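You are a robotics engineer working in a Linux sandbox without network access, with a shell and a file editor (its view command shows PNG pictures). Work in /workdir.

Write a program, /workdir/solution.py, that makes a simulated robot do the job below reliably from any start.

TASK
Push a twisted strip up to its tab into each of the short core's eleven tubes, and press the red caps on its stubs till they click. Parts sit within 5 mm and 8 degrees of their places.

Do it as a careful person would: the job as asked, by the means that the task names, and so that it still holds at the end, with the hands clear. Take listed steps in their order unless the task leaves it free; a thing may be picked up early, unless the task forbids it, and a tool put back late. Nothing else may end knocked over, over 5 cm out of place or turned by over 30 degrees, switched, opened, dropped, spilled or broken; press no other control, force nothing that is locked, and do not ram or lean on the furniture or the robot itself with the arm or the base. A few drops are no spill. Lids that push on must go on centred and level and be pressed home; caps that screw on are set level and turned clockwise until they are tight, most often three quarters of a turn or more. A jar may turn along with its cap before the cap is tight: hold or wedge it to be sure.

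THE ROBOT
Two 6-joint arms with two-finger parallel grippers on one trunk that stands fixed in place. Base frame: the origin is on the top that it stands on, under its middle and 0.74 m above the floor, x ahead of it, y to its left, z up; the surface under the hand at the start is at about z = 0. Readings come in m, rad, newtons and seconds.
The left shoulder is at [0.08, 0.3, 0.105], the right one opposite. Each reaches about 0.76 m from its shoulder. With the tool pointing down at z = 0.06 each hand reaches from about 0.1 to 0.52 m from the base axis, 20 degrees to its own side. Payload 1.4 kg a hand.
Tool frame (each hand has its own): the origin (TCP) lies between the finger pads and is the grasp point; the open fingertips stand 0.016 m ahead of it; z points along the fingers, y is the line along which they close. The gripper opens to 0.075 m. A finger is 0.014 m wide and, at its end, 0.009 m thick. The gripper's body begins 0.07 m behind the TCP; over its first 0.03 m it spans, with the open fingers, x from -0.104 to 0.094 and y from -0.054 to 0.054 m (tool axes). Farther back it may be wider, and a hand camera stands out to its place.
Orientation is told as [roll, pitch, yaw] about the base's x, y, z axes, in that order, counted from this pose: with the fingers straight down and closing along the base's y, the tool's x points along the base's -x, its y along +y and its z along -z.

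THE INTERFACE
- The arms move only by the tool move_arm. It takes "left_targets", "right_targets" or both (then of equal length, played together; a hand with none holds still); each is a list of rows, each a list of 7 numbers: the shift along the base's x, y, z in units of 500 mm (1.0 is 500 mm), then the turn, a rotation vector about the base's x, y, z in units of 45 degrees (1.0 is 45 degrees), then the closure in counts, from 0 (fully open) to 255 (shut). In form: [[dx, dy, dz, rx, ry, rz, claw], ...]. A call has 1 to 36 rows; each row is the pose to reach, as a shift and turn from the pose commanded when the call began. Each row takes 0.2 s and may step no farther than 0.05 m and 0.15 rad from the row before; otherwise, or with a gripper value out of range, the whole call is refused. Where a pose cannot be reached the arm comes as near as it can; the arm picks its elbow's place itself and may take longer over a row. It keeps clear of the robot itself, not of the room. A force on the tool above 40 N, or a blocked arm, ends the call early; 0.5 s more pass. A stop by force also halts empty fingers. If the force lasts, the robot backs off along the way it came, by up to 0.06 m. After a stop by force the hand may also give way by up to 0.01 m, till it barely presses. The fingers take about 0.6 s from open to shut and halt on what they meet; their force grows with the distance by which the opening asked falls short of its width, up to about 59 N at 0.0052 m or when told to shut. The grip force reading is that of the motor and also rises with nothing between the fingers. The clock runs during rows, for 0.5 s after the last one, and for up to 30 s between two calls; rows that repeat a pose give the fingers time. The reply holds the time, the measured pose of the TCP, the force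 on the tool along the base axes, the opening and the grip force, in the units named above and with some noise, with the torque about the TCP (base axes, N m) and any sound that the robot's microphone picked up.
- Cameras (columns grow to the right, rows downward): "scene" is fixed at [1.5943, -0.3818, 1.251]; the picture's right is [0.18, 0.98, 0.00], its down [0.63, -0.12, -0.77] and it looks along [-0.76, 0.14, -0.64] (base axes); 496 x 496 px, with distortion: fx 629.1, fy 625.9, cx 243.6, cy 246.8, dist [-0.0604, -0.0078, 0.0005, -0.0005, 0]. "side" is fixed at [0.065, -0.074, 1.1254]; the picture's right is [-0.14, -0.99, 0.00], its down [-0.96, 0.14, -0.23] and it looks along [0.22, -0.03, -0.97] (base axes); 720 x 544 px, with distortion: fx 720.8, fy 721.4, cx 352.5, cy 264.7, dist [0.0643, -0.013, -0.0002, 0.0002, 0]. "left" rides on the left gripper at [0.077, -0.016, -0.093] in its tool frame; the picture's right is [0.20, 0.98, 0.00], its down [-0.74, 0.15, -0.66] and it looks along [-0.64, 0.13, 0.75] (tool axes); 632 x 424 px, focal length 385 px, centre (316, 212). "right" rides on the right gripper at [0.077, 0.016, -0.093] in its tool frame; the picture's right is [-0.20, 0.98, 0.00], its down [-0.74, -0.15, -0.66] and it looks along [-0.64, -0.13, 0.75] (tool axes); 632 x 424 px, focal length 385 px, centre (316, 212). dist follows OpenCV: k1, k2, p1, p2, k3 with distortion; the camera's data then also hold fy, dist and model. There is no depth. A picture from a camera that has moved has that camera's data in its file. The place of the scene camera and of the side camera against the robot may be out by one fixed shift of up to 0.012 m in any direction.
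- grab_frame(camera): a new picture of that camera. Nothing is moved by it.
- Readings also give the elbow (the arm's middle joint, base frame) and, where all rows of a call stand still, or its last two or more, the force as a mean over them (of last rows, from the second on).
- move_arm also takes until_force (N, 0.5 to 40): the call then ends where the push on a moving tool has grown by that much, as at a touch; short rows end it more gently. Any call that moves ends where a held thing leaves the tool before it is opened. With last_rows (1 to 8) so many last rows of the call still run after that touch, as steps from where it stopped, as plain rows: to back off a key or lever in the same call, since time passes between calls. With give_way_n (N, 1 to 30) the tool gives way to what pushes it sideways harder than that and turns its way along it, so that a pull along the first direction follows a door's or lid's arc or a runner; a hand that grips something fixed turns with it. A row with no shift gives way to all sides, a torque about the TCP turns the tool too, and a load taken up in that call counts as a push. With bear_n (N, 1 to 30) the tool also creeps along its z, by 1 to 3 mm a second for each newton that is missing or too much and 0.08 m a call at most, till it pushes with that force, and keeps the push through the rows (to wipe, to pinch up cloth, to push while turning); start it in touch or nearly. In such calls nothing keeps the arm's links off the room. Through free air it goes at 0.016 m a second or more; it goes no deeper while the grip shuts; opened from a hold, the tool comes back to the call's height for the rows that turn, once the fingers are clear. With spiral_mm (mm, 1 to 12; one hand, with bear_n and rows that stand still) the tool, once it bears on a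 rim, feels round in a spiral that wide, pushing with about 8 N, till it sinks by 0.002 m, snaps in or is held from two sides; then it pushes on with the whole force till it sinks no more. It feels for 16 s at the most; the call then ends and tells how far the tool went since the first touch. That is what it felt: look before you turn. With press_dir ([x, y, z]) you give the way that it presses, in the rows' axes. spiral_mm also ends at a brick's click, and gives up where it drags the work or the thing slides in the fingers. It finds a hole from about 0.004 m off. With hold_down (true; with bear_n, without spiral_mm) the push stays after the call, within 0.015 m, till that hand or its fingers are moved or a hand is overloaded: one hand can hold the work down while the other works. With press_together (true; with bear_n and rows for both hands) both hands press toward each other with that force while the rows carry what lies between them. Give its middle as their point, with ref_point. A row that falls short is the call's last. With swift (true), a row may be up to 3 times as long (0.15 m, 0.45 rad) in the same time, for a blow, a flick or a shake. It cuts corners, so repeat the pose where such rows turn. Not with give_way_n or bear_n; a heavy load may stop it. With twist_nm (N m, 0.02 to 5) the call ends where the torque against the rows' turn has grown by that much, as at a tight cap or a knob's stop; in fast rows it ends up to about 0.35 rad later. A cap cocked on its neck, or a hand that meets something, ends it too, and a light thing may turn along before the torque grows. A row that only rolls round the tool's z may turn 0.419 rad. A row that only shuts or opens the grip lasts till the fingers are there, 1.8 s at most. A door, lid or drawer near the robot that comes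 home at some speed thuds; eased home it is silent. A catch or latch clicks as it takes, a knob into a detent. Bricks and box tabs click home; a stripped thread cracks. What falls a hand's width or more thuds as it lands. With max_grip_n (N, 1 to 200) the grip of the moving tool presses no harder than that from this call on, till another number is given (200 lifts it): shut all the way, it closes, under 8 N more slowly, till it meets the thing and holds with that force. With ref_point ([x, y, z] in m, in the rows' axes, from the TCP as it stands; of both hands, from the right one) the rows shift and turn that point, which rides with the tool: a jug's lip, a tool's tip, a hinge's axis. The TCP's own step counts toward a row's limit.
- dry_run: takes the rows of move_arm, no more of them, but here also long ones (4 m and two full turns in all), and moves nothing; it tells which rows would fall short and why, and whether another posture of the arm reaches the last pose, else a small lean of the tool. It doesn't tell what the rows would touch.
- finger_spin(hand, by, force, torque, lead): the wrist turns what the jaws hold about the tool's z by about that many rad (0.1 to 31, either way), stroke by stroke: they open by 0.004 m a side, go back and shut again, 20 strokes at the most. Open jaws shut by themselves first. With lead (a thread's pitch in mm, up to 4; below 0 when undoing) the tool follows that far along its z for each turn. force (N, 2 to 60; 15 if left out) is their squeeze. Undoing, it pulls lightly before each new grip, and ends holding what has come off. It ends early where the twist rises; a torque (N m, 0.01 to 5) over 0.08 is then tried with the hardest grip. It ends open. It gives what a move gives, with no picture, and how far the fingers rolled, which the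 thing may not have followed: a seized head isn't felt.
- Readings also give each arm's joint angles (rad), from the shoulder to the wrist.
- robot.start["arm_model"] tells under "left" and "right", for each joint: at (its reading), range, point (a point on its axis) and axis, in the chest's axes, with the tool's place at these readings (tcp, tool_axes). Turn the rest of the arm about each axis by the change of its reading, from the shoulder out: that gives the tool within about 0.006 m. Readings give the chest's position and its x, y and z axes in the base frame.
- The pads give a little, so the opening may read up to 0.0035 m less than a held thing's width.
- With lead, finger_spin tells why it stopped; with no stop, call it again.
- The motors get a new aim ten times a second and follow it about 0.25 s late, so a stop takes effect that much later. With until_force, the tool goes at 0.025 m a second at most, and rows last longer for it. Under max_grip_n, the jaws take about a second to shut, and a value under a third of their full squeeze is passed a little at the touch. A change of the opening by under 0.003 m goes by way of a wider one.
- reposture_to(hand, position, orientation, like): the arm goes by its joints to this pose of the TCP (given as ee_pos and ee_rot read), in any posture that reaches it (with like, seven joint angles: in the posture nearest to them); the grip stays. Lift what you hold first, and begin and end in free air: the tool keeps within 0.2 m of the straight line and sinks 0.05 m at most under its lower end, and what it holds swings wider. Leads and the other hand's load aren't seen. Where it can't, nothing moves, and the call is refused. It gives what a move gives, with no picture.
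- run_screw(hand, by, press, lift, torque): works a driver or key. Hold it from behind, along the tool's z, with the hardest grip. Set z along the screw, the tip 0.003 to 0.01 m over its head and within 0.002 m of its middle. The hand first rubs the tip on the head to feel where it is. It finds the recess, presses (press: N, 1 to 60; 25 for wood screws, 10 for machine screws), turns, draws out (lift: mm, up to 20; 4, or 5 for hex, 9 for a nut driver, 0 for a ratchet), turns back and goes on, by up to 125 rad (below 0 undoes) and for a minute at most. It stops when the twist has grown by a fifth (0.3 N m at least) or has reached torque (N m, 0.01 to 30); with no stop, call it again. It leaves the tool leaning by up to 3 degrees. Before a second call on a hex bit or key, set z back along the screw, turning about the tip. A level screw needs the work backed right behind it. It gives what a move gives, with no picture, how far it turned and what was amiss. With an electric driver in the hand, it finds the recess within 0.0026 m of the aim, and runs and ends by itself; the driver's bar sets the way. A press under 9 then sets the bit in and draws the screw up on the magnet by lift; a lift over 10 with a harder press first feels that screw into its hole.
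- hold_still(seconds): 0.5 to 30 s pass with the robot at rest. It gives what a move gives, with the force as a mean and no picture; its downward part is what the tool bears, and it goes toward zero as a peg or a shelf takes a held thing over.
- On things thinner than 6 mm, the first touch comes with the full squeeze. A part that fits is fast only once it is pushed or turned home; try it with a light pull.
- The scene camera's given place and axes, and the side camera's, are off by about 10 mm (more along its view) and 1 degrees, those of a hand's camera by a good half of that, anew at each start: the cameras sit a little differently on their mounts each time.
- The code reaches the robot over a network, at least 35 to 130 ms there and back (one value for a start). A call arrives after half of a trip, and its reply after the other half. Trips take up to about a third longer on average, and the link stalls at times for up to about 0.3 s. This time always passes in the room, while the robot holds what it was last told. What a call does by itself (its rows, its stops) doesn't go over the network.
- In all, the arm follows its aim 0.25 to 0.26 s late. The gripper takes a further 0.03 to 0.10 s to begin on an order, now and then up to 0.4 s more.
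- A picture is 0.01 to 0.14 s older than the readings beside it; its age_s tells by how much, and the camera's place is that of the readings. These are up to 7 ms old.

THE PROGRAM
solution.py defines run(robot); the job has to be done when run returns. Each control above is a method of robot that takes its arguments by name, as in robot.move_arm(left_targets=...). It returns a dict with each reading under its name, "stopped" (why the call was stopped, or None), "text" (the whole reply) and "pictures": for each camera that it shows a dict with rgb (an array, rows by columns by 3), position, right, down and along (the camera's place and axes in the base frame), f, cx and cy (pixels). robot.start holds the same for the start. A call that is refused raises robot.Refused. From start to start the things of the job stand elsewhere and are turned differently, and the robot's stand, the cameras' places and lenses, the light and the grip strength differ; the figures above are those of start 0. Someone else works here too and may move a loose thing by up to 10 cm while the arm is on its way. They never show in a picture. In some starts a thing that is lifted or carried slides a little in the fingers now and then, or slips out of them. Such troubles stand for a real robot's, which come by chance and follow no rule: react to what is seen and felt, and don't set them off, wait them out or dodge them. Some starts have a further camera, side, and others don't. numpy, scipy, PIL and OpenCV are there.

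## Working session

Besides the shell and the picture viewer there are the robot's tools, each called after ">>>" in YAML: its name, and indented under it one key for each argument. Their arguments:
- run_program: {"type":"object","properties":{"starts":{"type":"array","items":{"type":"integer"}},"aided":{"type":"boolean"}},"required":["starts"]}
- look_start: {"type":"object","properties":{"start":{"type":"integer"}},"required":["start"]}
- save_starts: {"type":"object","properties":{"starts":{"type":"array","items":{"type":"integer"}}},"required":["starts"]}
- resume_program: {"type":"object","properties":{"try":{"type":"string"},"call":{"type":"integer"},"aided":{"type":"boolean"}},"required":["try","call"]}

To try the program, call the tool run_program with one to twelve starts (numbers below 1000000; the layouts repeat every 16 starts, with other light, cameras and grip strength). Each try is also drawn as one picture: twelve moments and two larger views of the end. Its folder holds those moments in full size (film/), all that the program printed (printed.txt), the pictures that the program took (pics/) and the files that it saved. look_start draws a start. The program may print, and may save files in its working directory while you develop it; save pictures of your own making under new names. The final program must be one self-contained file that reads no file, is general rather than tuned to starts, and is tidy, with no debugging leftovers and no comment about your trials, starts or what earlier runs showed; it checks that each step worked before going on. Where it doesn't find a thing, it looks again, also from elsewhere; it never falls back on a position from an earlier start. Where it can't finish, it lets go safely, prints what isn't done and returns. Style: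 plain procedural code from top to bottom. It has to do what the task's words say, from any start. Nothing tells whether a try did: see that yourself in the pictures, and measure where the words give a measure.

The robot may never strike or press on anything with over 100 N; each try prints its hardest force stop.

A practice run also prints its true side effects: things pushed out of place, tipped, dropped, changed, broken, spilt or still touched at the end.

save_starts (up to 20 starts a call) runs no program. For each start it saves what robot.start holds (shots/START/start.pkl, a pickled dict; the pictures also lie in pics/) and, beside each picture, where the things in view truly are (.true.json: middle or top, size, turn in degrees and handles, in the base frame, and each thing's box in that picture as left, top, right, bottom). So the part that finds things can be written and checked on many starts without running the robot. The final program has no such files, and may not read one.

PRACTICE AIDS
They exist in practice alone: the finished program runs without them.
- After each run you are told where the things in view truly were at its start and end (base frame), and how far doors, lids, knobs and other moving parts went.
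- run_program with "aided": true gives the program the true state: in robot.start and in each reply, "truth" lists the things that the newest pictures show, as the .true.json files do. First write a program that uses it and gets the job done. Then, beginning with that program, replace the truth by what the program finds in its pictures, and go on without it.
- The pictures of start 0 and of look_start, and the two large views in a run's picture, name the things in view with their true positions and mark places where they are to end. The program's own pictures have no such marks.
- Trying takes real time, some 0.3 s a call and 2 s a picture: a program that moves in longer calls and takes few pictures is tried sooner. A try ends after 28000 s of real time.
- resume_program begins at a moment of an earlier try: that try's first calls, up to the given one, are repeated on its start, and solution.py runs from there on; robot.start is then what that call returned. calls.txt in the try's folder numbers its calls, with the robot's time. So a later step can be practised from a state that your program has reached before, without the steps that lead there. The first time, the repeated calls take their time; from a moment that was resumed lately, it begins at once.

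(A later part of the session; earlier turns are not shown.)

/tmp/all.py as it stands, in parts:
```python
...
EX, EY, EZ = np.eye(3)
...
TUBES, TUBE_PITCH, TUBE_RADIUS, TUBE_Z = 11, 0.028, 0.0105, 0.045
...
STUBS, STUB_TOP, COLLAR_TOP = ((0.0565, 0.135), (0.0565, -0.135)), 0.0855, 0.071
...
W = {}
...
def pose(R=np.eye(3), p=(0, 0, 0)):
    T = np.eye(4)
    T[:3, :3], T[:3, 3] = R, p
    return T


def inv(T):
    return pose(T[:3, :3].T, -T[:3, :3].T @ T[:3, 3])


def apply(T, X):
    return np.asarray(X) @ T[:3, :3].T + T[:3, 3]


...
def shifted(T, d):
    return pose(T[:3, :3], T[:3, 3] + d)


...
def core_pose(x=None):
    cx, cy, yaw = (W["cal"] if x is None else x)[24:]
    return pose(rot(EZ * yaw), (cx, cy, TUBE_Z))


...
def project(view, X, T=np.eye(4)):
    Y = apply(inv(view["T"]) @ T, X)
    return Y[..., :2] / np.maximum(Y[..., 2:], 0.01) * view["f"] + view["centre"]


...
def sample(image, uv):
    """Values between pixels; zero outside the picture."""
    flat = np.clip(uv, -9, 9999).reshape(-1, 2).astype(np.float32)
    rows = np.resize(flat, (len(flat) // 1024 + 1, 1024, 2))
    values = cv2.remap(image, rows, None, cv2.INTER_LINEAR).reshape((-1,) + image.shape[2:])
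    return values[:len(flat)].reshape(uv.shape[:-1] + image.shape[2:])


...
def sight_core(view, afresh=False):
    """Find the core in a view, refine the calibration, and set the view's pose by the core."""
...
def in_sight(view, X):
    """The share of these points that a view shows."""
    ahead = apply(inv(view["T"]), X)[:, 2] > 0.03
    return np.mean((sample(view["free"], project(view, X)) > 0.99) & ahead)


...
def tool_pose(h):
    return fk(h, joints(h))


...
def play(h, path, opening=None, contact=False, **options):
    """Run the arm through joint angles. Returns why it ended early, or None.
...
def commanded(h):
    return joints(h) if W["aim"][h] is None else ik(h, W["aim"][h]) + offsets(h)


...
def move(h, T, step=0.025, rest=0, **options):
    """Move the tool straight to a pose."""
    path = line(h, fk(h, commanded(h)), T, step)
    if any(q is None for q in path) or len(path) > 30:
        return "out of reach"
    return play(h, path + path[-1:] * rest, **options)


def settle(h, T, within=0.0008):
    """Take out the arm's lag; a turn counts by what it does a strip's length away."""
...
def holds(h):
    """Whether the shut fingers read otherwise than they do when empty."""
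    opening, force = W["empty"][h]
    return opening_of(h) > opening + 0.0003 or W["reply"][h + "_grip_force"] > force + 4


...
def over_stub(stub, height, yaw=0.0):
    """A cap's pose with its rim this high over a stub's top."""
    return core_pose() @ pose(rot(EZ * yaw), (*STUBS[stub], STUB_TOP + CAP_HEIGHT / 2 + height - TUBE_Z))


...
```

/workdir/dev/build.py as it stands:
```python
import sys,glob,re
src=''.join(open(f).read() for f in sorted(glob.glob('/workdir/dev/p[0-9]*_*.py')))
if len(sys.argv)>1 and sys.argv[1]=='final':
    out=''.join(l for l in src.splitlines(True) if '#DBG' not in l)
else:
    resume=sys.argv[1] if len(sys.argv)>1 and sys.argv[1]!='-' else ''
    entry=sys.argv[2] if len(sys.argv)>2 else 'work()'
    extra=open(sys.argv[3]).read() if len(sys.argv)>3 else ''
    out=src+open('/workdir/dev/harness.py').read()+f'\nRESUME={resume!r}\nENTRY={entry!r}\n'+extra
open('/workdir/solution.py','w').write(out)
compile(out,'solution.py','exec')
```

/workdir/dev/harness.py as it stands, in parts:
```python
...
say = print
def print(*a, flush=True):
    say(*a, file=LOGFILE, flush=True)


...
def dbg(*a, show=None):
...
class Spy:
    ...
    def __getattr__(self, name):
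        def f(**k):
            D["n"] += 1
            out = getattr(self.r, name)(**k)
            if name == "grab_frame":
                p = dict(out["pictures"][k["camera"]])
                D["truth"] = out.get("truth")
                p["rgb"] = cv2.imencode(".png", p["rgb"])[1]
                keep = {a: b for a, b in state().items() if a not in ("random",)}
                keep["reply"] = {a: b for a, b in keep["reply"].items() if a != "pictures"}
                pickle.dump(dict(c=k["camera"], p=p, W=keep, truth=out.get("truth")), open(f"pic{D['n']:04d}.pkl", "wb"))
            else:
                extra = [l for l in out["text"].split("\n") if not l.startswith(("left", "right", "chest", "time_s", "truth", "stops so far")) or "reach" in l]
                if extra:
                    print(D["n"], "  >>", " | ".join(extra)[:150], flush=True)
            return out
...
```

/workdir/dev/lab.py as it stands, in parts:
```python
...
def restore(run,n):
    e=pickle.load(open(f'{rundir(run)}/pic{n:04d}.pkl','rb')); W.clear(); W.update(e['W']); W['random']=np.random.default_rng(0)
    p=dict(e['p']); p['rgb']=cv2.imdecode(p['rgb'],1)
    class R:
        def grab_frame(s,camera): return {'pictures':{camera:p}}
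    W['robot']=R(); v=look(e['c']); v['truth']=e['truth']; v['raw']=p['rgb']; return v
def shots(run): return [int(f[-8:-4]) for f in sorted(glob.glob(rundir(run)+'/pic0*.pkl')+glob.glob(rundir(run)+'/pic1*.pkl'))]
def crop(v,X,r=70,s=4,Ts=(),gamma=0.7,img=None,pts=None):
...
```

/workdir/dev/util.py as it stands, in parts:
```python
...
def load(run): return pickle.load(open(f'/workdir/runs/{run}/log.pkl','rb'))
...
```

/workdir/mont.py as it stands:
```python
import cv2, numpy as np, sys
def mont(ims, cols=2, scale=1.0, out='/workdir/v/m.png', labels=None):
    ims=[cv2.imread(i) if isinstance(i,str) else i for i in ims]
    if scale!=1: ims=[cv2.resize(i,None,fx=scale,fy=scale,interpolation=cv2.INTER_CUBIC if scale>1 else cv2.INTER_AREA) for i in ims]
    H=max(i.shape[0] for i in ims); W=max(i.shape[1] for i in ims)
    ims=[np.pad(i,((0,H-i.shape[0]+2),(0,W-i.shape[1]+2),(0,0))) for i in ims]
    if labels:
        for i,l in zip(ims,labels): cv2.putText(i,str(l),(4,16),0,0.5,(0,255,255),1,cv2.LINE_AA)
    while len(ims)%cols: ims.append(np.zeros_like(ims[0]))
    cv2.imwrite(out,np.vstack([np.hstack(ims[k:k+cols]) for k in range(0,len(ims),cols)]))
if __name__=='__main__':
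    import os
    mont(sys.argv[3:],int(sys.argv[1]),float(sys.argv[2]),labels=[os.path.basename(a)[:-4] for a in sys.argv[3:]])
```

View /workdir/v/m.png

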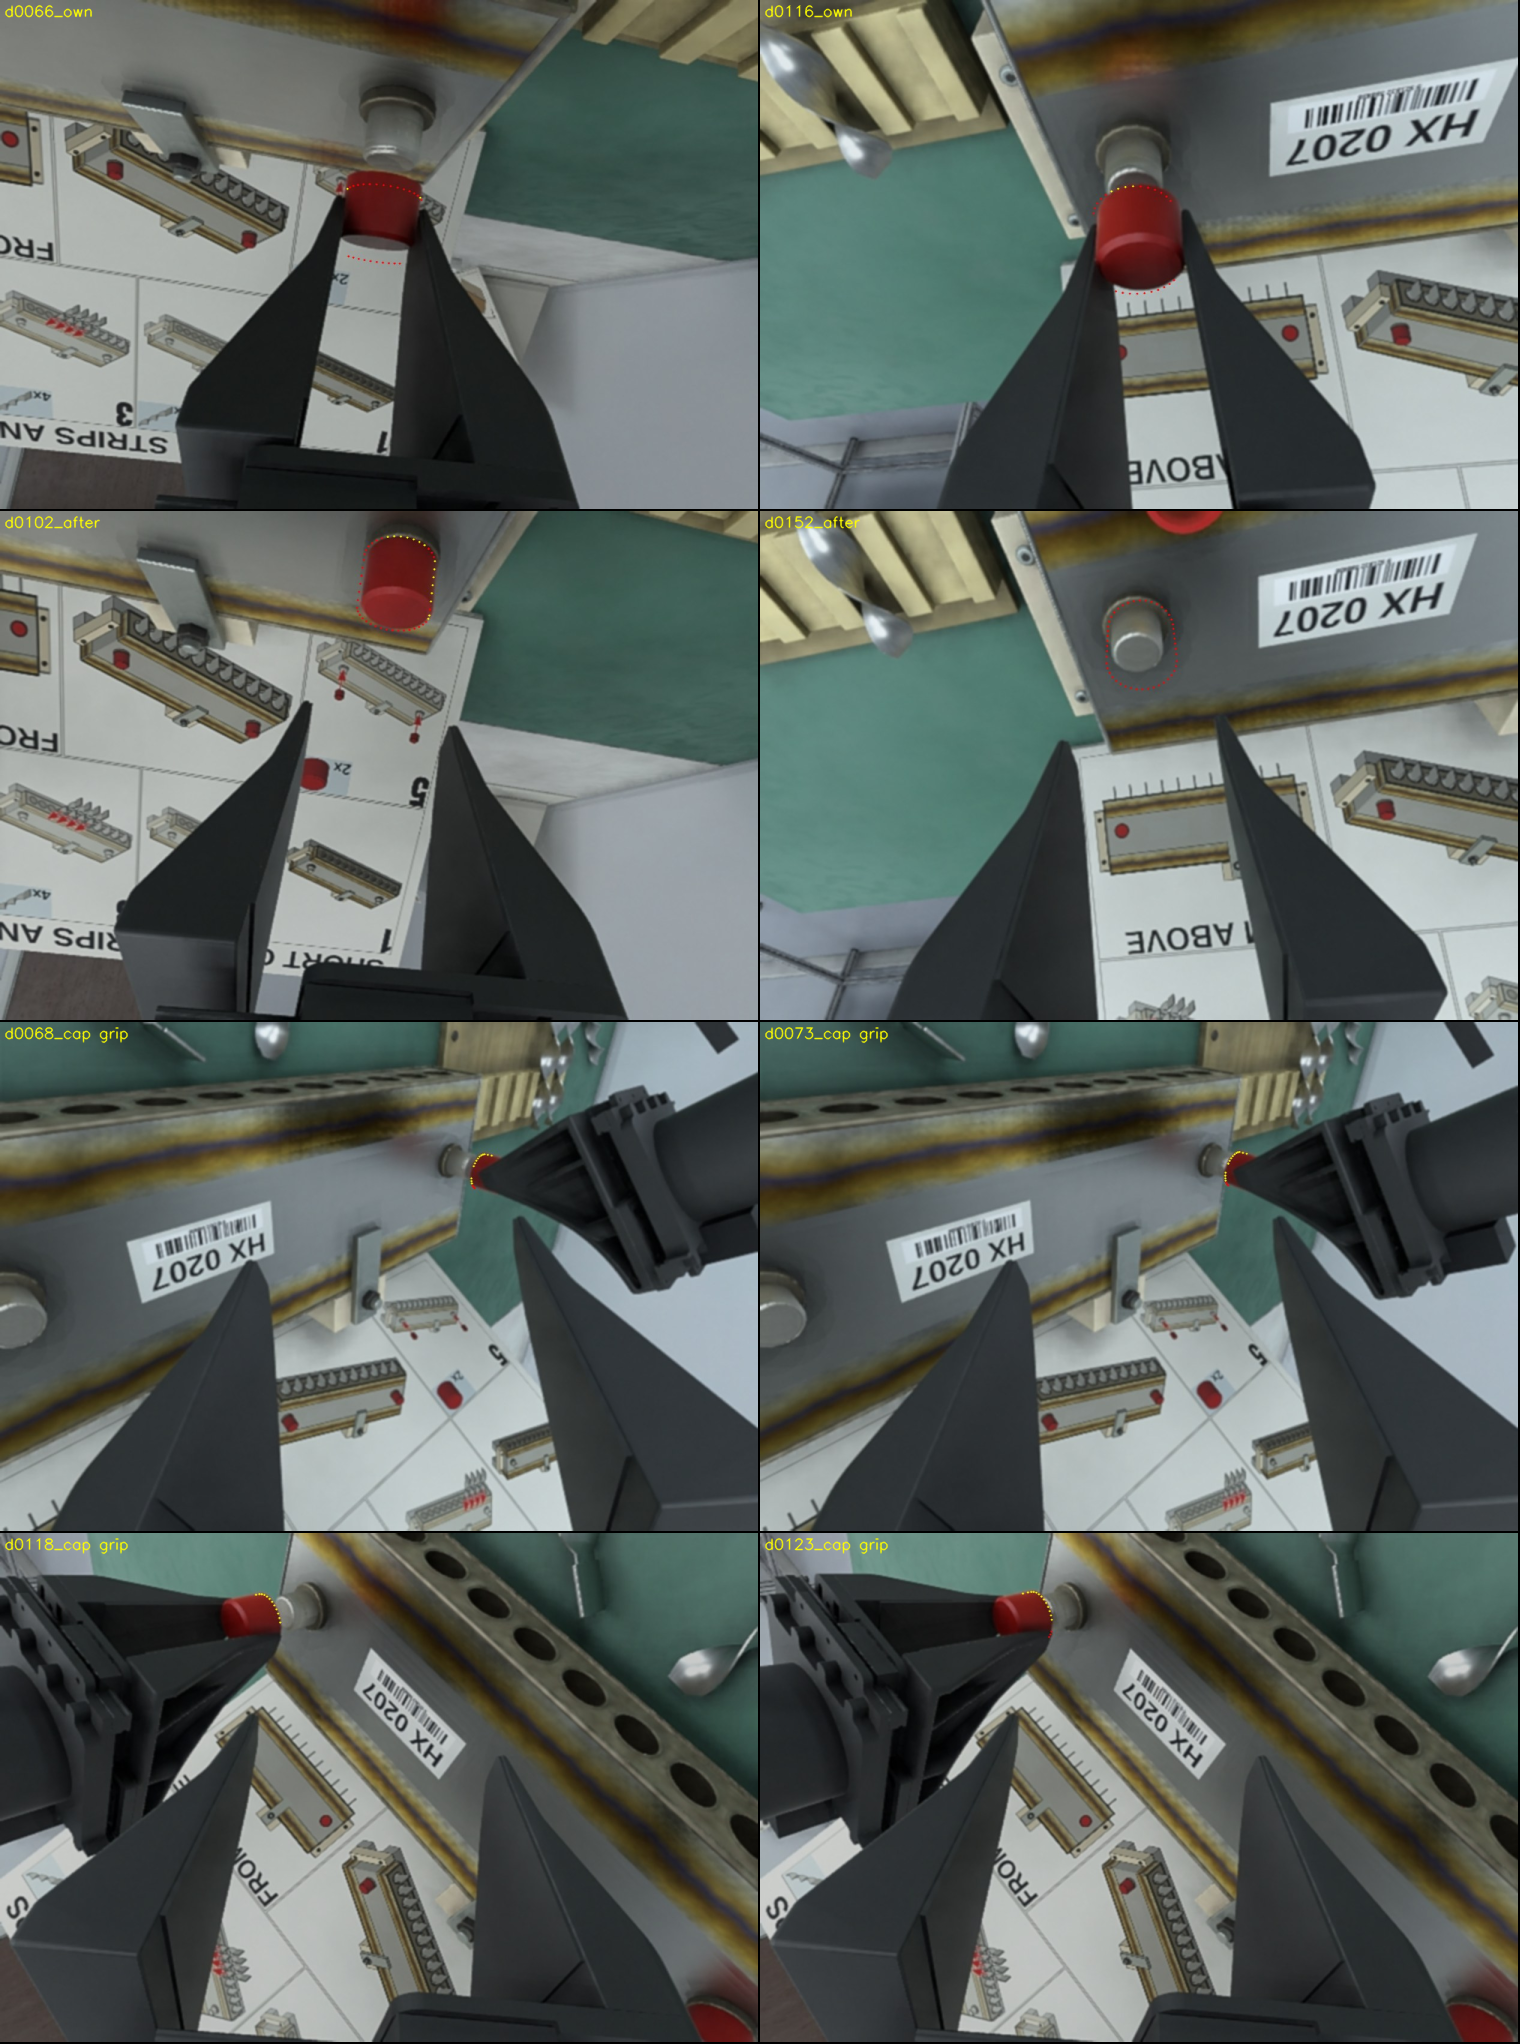

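```bash
cd /workdir/dev; cat > t31.py <<'E'
from lab import *
import json
for s in range(16):
    tr=json.load(open(sorted(glob.glob(f'/workdir/shots/{s}/pics/*scene*.true.json'))[0]))['things']
    print([t['size'] for t in tr if t['name'][0]=='r'][0],end='')
fs=[]
for n,stub in ((63,0),(102,0),(116,1),(152,1),(118,1),(104,None)):
    n=min(shots('014'),key=lambda k:abs(k-n)); v=restore('014',n); print(n,sight_core(v))
    X=over_stub(stub,-0.005)[:3,3] if stub is not None else (0.198,-0.139,0.01)
    cv2.imwrite(f'/tmp/c{n}.png',crop(v,X,r=80,s=4,gamma=0.8)); fs.append(f'/tmp/c{n}.png')
os.system('python /workdir/mont.py 3 1 '+' '.join(fs))
E
python t31.py
```

```text
[0.024, 0.024, 0.019][0.024, 0.024, 0.019][0.024, 0.024, 0.019][0.024, 0.024, 0.019][0.024, 0.024, 0.019][0.024, 0.024, 0.019][0.024, 0.024, 0.019][0.024, 0.024, 0.019][0.024, 0.024, 0.019][0.024, 0.024, 0.019][0.024, 0.024, 0.019][0.024, 0.024, 0.019][0.024, 0.024, 0.019][0.024, 0.024, 0.019][0.024, 0.024, 0.019][0.024, 0.024, 0.019]65 False
102 False
116 True
152 True
118 True
104 True
```

View /workdir/v/m.png

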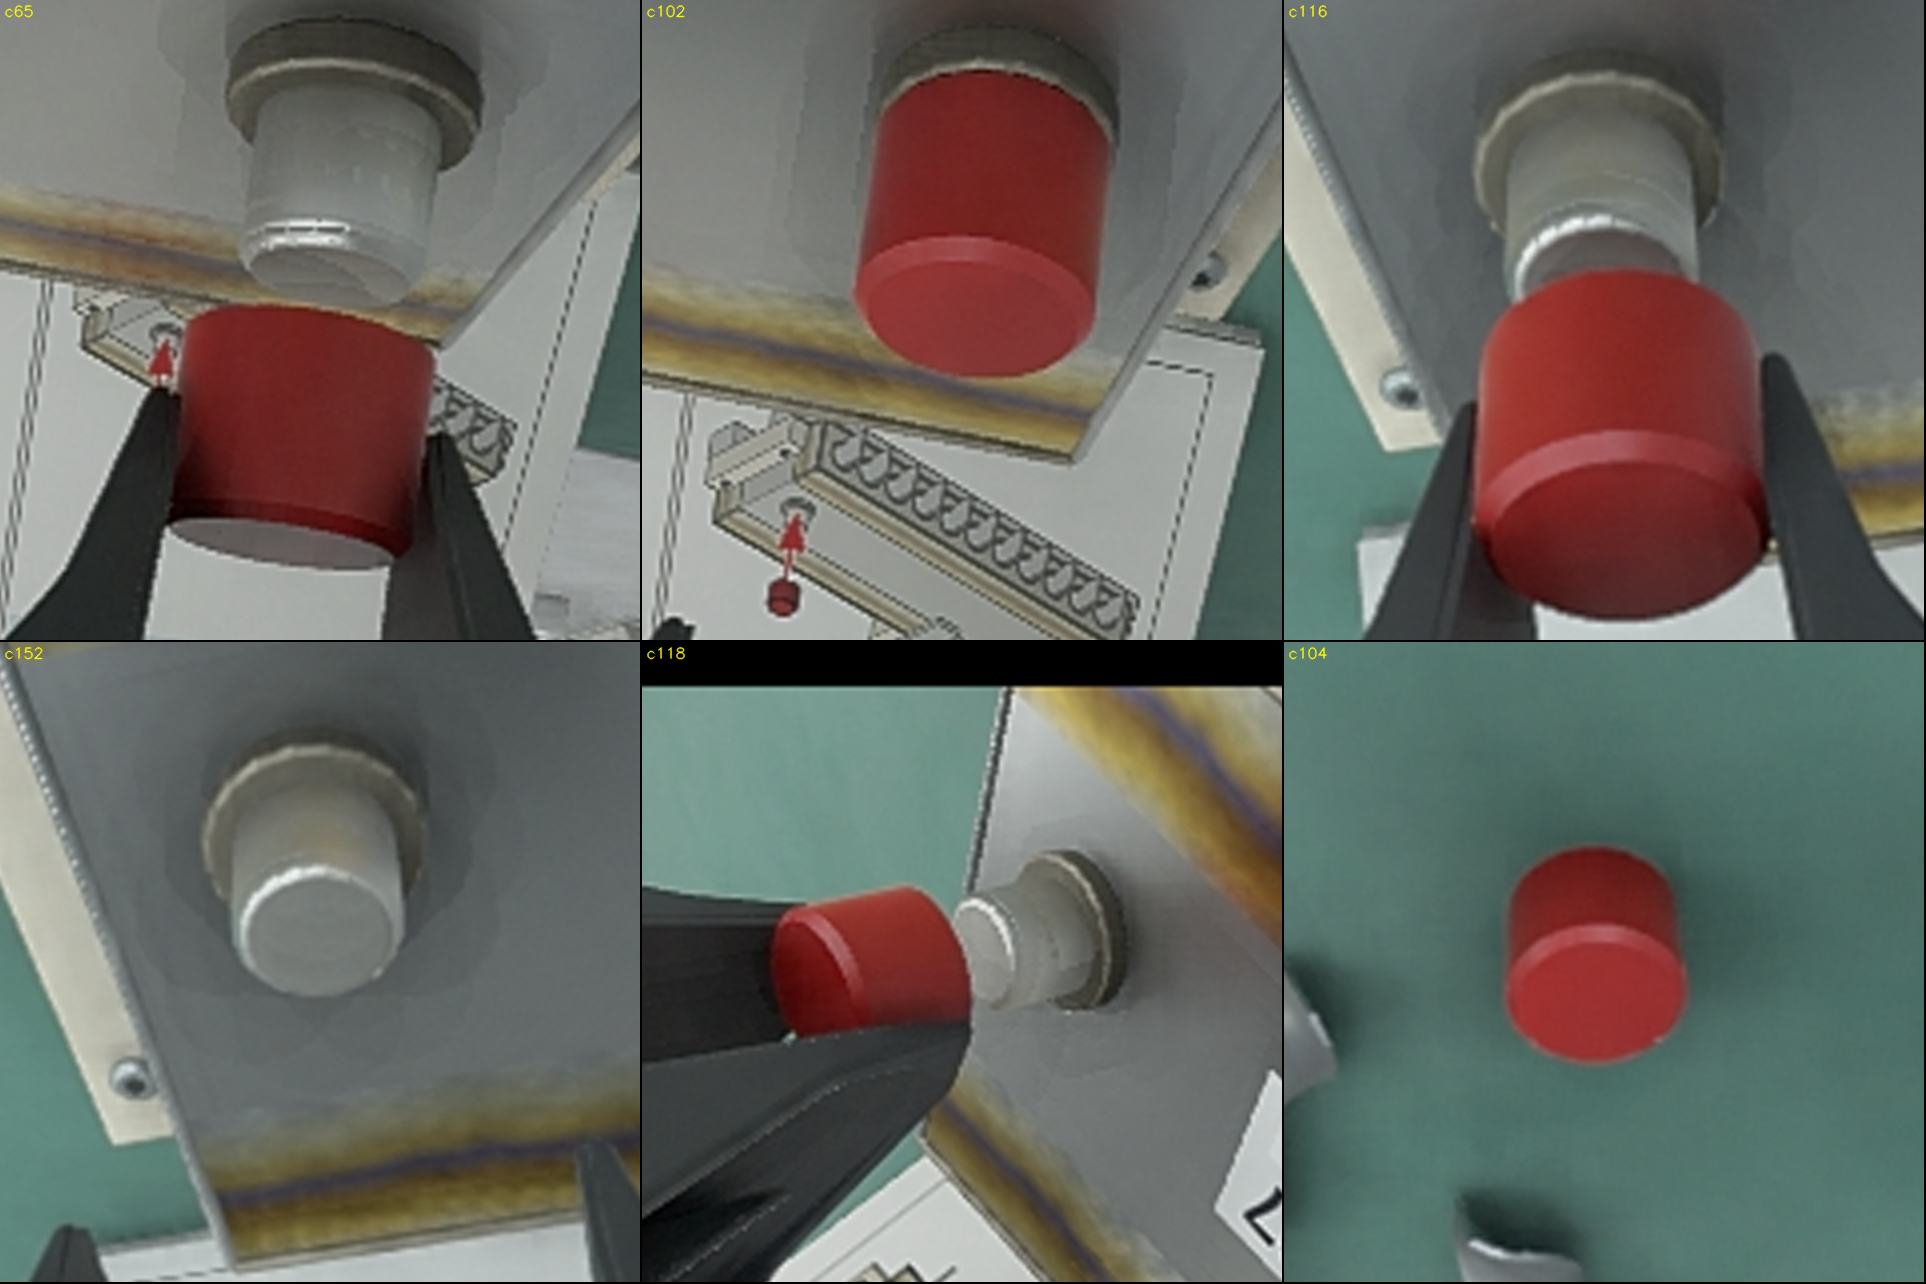

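```bash
cd /workdir/dev; grep -n "" /workdir/runs/014_start4/calls.txt | sed -n 122,130p | cut -c1-150; cat > x3.py <<'E'
def tc(h='left'):
    r=W['robot'].grab_frame(camera=h); return [(x['centre'],x['tilt']) for x in r['truth'] if x['name'][0]=='r' and x['centre'][1]<0]
def exp():
    h,stub='right',1
    g=W['held'][h]; W['aim'][h]=None
    P=lambda z,d=(0,0): shifted(over_stub(stub,z,0)@inv(g['grip']),(0.003+d[0]/1000,-0.0015+d[1]/1000,-0.002))
    for d in ((-3,1.5),(3,0),(0,-3),(0,4),(-4,-2),(2,2),(1,1)):
        move(h,P(0.005,d)); settle(h,P(0.005,d),0.0004); dbg('start',d,tc(h)); t0=W['reply']['time_s']
        t=play(h,[commanded(h)]*2,bear_n=12,spiral_mm=6,press_dir=[0,0,-1])
        say(W['reply']['text'].split('\n')[0:3])
        dbg('end',t,W['reply']['time_s']-t0,(tool_pose(h)-P(0))[:3,3]*1000,W['reply'][h+'_wrist_force'],tc(h))
        t=move(h,shifted(tool_pose(h),0.035*EZ),0.005); c=tc(h); dbg('up',t,holds(h),c)
        if c[0][0][2]<0.095: break
E
sed -i 's/\[:150\], flush/[:260], flush/' harness.py
python build.py /workdir/runs/014_start4/pic0126.pkl@126 'exp()' x3.py; ls /workdir/runs/014_start4/pic012*
```

```text
122:122 224.2 s grab_frame
123:123 224.3 s grab_frame
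124:124 225.4 s move_arm
125:125 226.2 s move_arm
126:126 226.2 s grab_frame
127:127 227.0 s move_arm
128:128 227.1 s grab_frame
129:129 227.8 s move_arm
130:130 227.9 s grab_frame
/workdir/runs/014_start4/pic0122.pkl
/workdir/runs/014_start4/pic0123.pkl
/workdir/runs/014_start4/pic0126.pkl
/workdir/runs/014_start4/pic0128.pkl
```

>>> resume_program:
  try: "014_start4"
  call: 126
  aided: true

```text
start 4: the program ran to its end; ended at 368 s after 60 calls; force stops 0; side effects: sc cap2 is still touched; picture: runs/015_start4/film.png
truly, at the start (base frame, m): tabbed strip middle [0.359, 0.377, 0.03], turned 0.0 degrees; tabbed strip middle [0.359, 0.344, 0.03], turned 0.0 degrees; tabbed strip middle [0.326, 0.483, 0.009], turned 49.0 degrees; tabbed strip middle [0.216, 0.361, 0.009], turned 91.0 degrees; tabbed strip middle [0.281, 0.038, 0.009], turned -15.0 degrees; tabbed strip middle [0.191, 0.169, 0.009], turned 61.0 degrees; tabbed strip middle [0.291, -0.174, 0.01], turned -178.0 degrees; tabbed strip middle [0.359, -0.257, 0.03], turned 0.0 degrees; tabbed strip middle [0.303, -0.083, 0.01], turned -129.0 degrees; tabbed strip middle [0.347, -0.412, 0.01], turned 6.0 degrees; tabbed strip middle [0.359, -0.356, 0.03], turned 0.0 degrees; red dust cap middle [0.33, 0.121, 0.01], turned -37.0 degrees; red dust cap middle [0.2, -0.138, 0.01], turned 11.0 degrees; leaflet middle [0.639, -0.005, 0.133], turned -90.0 degrees
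truly, at the end (base frame, m): tabbed strip middle [0.359, 0.377, 0.03], turned 0.0 degrees; tabbed strip middle [0.359, 0.344, 0.03], turned 0.0 degrees; tabbed strip middle [0.326, 0.483, 0.009], turned 49.0 degrees; tabbed strip middle [0.216, 0.361, 0.009], turned 91.0 degrees; tabbed strip middle [0.281, 0.038, 0.009], turned -15.0 degrees; tabbed strip middle [0.191, 0.169, 0.009], turned 61.0 degrees; tabbed strip middle [0.291, -0.174, 0.01], turned -178.0 degrees; tabbed strip middle [0.359, -0.257, 0.03], turned 0.0 degrees; tabbed strip middle [0.303, -0.083, 0.01], turned -129.0 degrees; tabbed strip middle [0.347, -0.412, 0.01], turned 6.0 degrees; tabbed strip middle [0.359, -0.356, 0.03], turned 0.0 degrees; red dust cap middle [0.415, 0.13, 0.081], turned -51.0 degrees; red dust cap middle [0.415, -0.139, 0.115], turned -18.0 degrees; leaflet middle [0.639, -0.005, 0.133], turned -90.0 degrees
['time_s: 238.5', 'left_ee_pos: [0.3655, -0.0217, 0.1532]', 'left_ee_rot: [-0.755, -0.114, 0.232]']
['time_s: 261.5', 'left_ee_pos: [0.3653, -0.0217, 0.1531]', 'left_ee_rot: [-0.755, -0.114, 0.232]']
['time_s: 283.0', 'left_ee_pos: [0.3653, -0.0218, 0.1532]', 'left_ee_rot: [-0.755, -0.114, 0.232]']
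['time_s: 306.0', 'left_ee_pos: [0.3653, -0.0218, 0.1533]', 'left_ee_rot: [-0.755, -0.114, 0.232]']
['time_s: 328.0', 'left_ee_pos: [0.3653, -0.0219, 0.1533]', 'left_ee_rot: [-0.755, -0.114, 0.232]']
['time_s: 351.0', 'left_ee_pos: [0.3653, -0.0219, 0.1534]', 'left_ee_rot: [-0.755, -0.114, 0.232]']
['time_s: 365.9', 'left_ee_pos: [0.3651, -0.0218, 0.1529]', 'left_ee_rot: [-0.755, -0.114, 0.232]']
```

```bash
cd /workdir/runs; cat $(ls -d */ | tail -1)dbg.txt | cut -c1-300
```

```text
131 start (-3, 1.5) [([0.414, -0.138, 0.1], 1)] 
132   >> the right tool went since the first touch: [0.0012, -0.0019, -0.0148] | heard: snap | stopped in row 2 (right hand): it sank and bears again, or is held from two sides; the commanded pose is now the measured one
133 end stopped in row 2 (right hand): it sank and bears again, or is held from two sides; the commanded pose is now the measured one 8.9 [-2.3,0.4,-14.2] [1.1, 1.1, 5.0] [([0.415, -0.14, 0.081], 1)] 
134   >> heard: pop
135 up None True [([0.414, -0.14, 0.115], 0)] 
140 start (3, 0) [([0.42, -0.139, 0.101], 1)] 
141   >> the right tool went since the first touch: [0.0002, -0.0017, 0.0004]
142 end None 17.7 [2.9,-3.1,-0.1] [1.7, 2.1, 9.3] [([0.42, -0.141, 0.096], 3)] 
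144 up None True [([0.413, -0.151, 0.125], 1)] 
147 start (0, -3) [([0.417, -0.144, 0.1], 1)] 
148   >> the right tool went since the first touch: [0.0005, -0.0015, -0.0002]
149 end None 17.4 [0.6,-6.8,-0.7] [1.9, 2.0, 9.4] [([0.418, -0.144, 0.095], 3)] 
151 up None True [([0.41, -0.154, 0.125], 2)] 
156 start (0, 4) [([0.417, -0.137, 0.1], 1)] 
157   >> the right tool went since the first touch: [0.0005, -0.0024, 0.0006]
158 end None 17.5 [0.2,-1.5,0.0] [1.7, 3.3, 10.9] [([0.417, -0.139, 0.096], 4)] 
160 up None True [([0.41, -0.152, 0.126], 1)] 
164 start (-4, -2) [([0.413, -0.142, 0.1], 1)] 
165   >> the right tool went since the first touch: [0.0013, -0.0022, -0.0006]
166 end None 17.4 [-2.3,-6.3,-0.9] [0.7, 1.0, 9.2] [([0.414, -0.144, 0.095], 3)] 
168 up None True [([0.41, -0.154, 0.125], 1)] 
173 start (2, 2) [([0.419, -0.138, 0.1], 1)] 
174   >> the right tool went since the first touch: [0.0006, -0.0024, 0.0004]
175 end None 17.5 [2.9,-3.0,-0.1] [1.5, 2.4, 8.4] [([0.419, -0.14, 0.096], 4)] 
177 up None True [([0.415, -0.152, 0.125], 1)] 
182 start (1, 1) [([0.418, -0.139, 0.1], 1)] 
183   >> the right tool went since the first touch: [-0.0025, -0.0005, -0.0145] | heard: snap | stopped in row 2 (right hand): it sank and bears again, or is held from two sides; the commanded pose is now the measured one
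184 end stopped in row 2 (right hand): it sank and bears again, or is held from two sides; the commanded pose is now the measured one 9.6 [-2.3,1.1,-14.1] [-0.1, -1.5, 0.3] [([0.415, -0.14, 0.081], 0)] 
185   >> heard: pop
186 up None True [([0.415, -0.139, 0.115], 0)] 
186 checkpoint; sim 368.1 real 263 cpu 2
```

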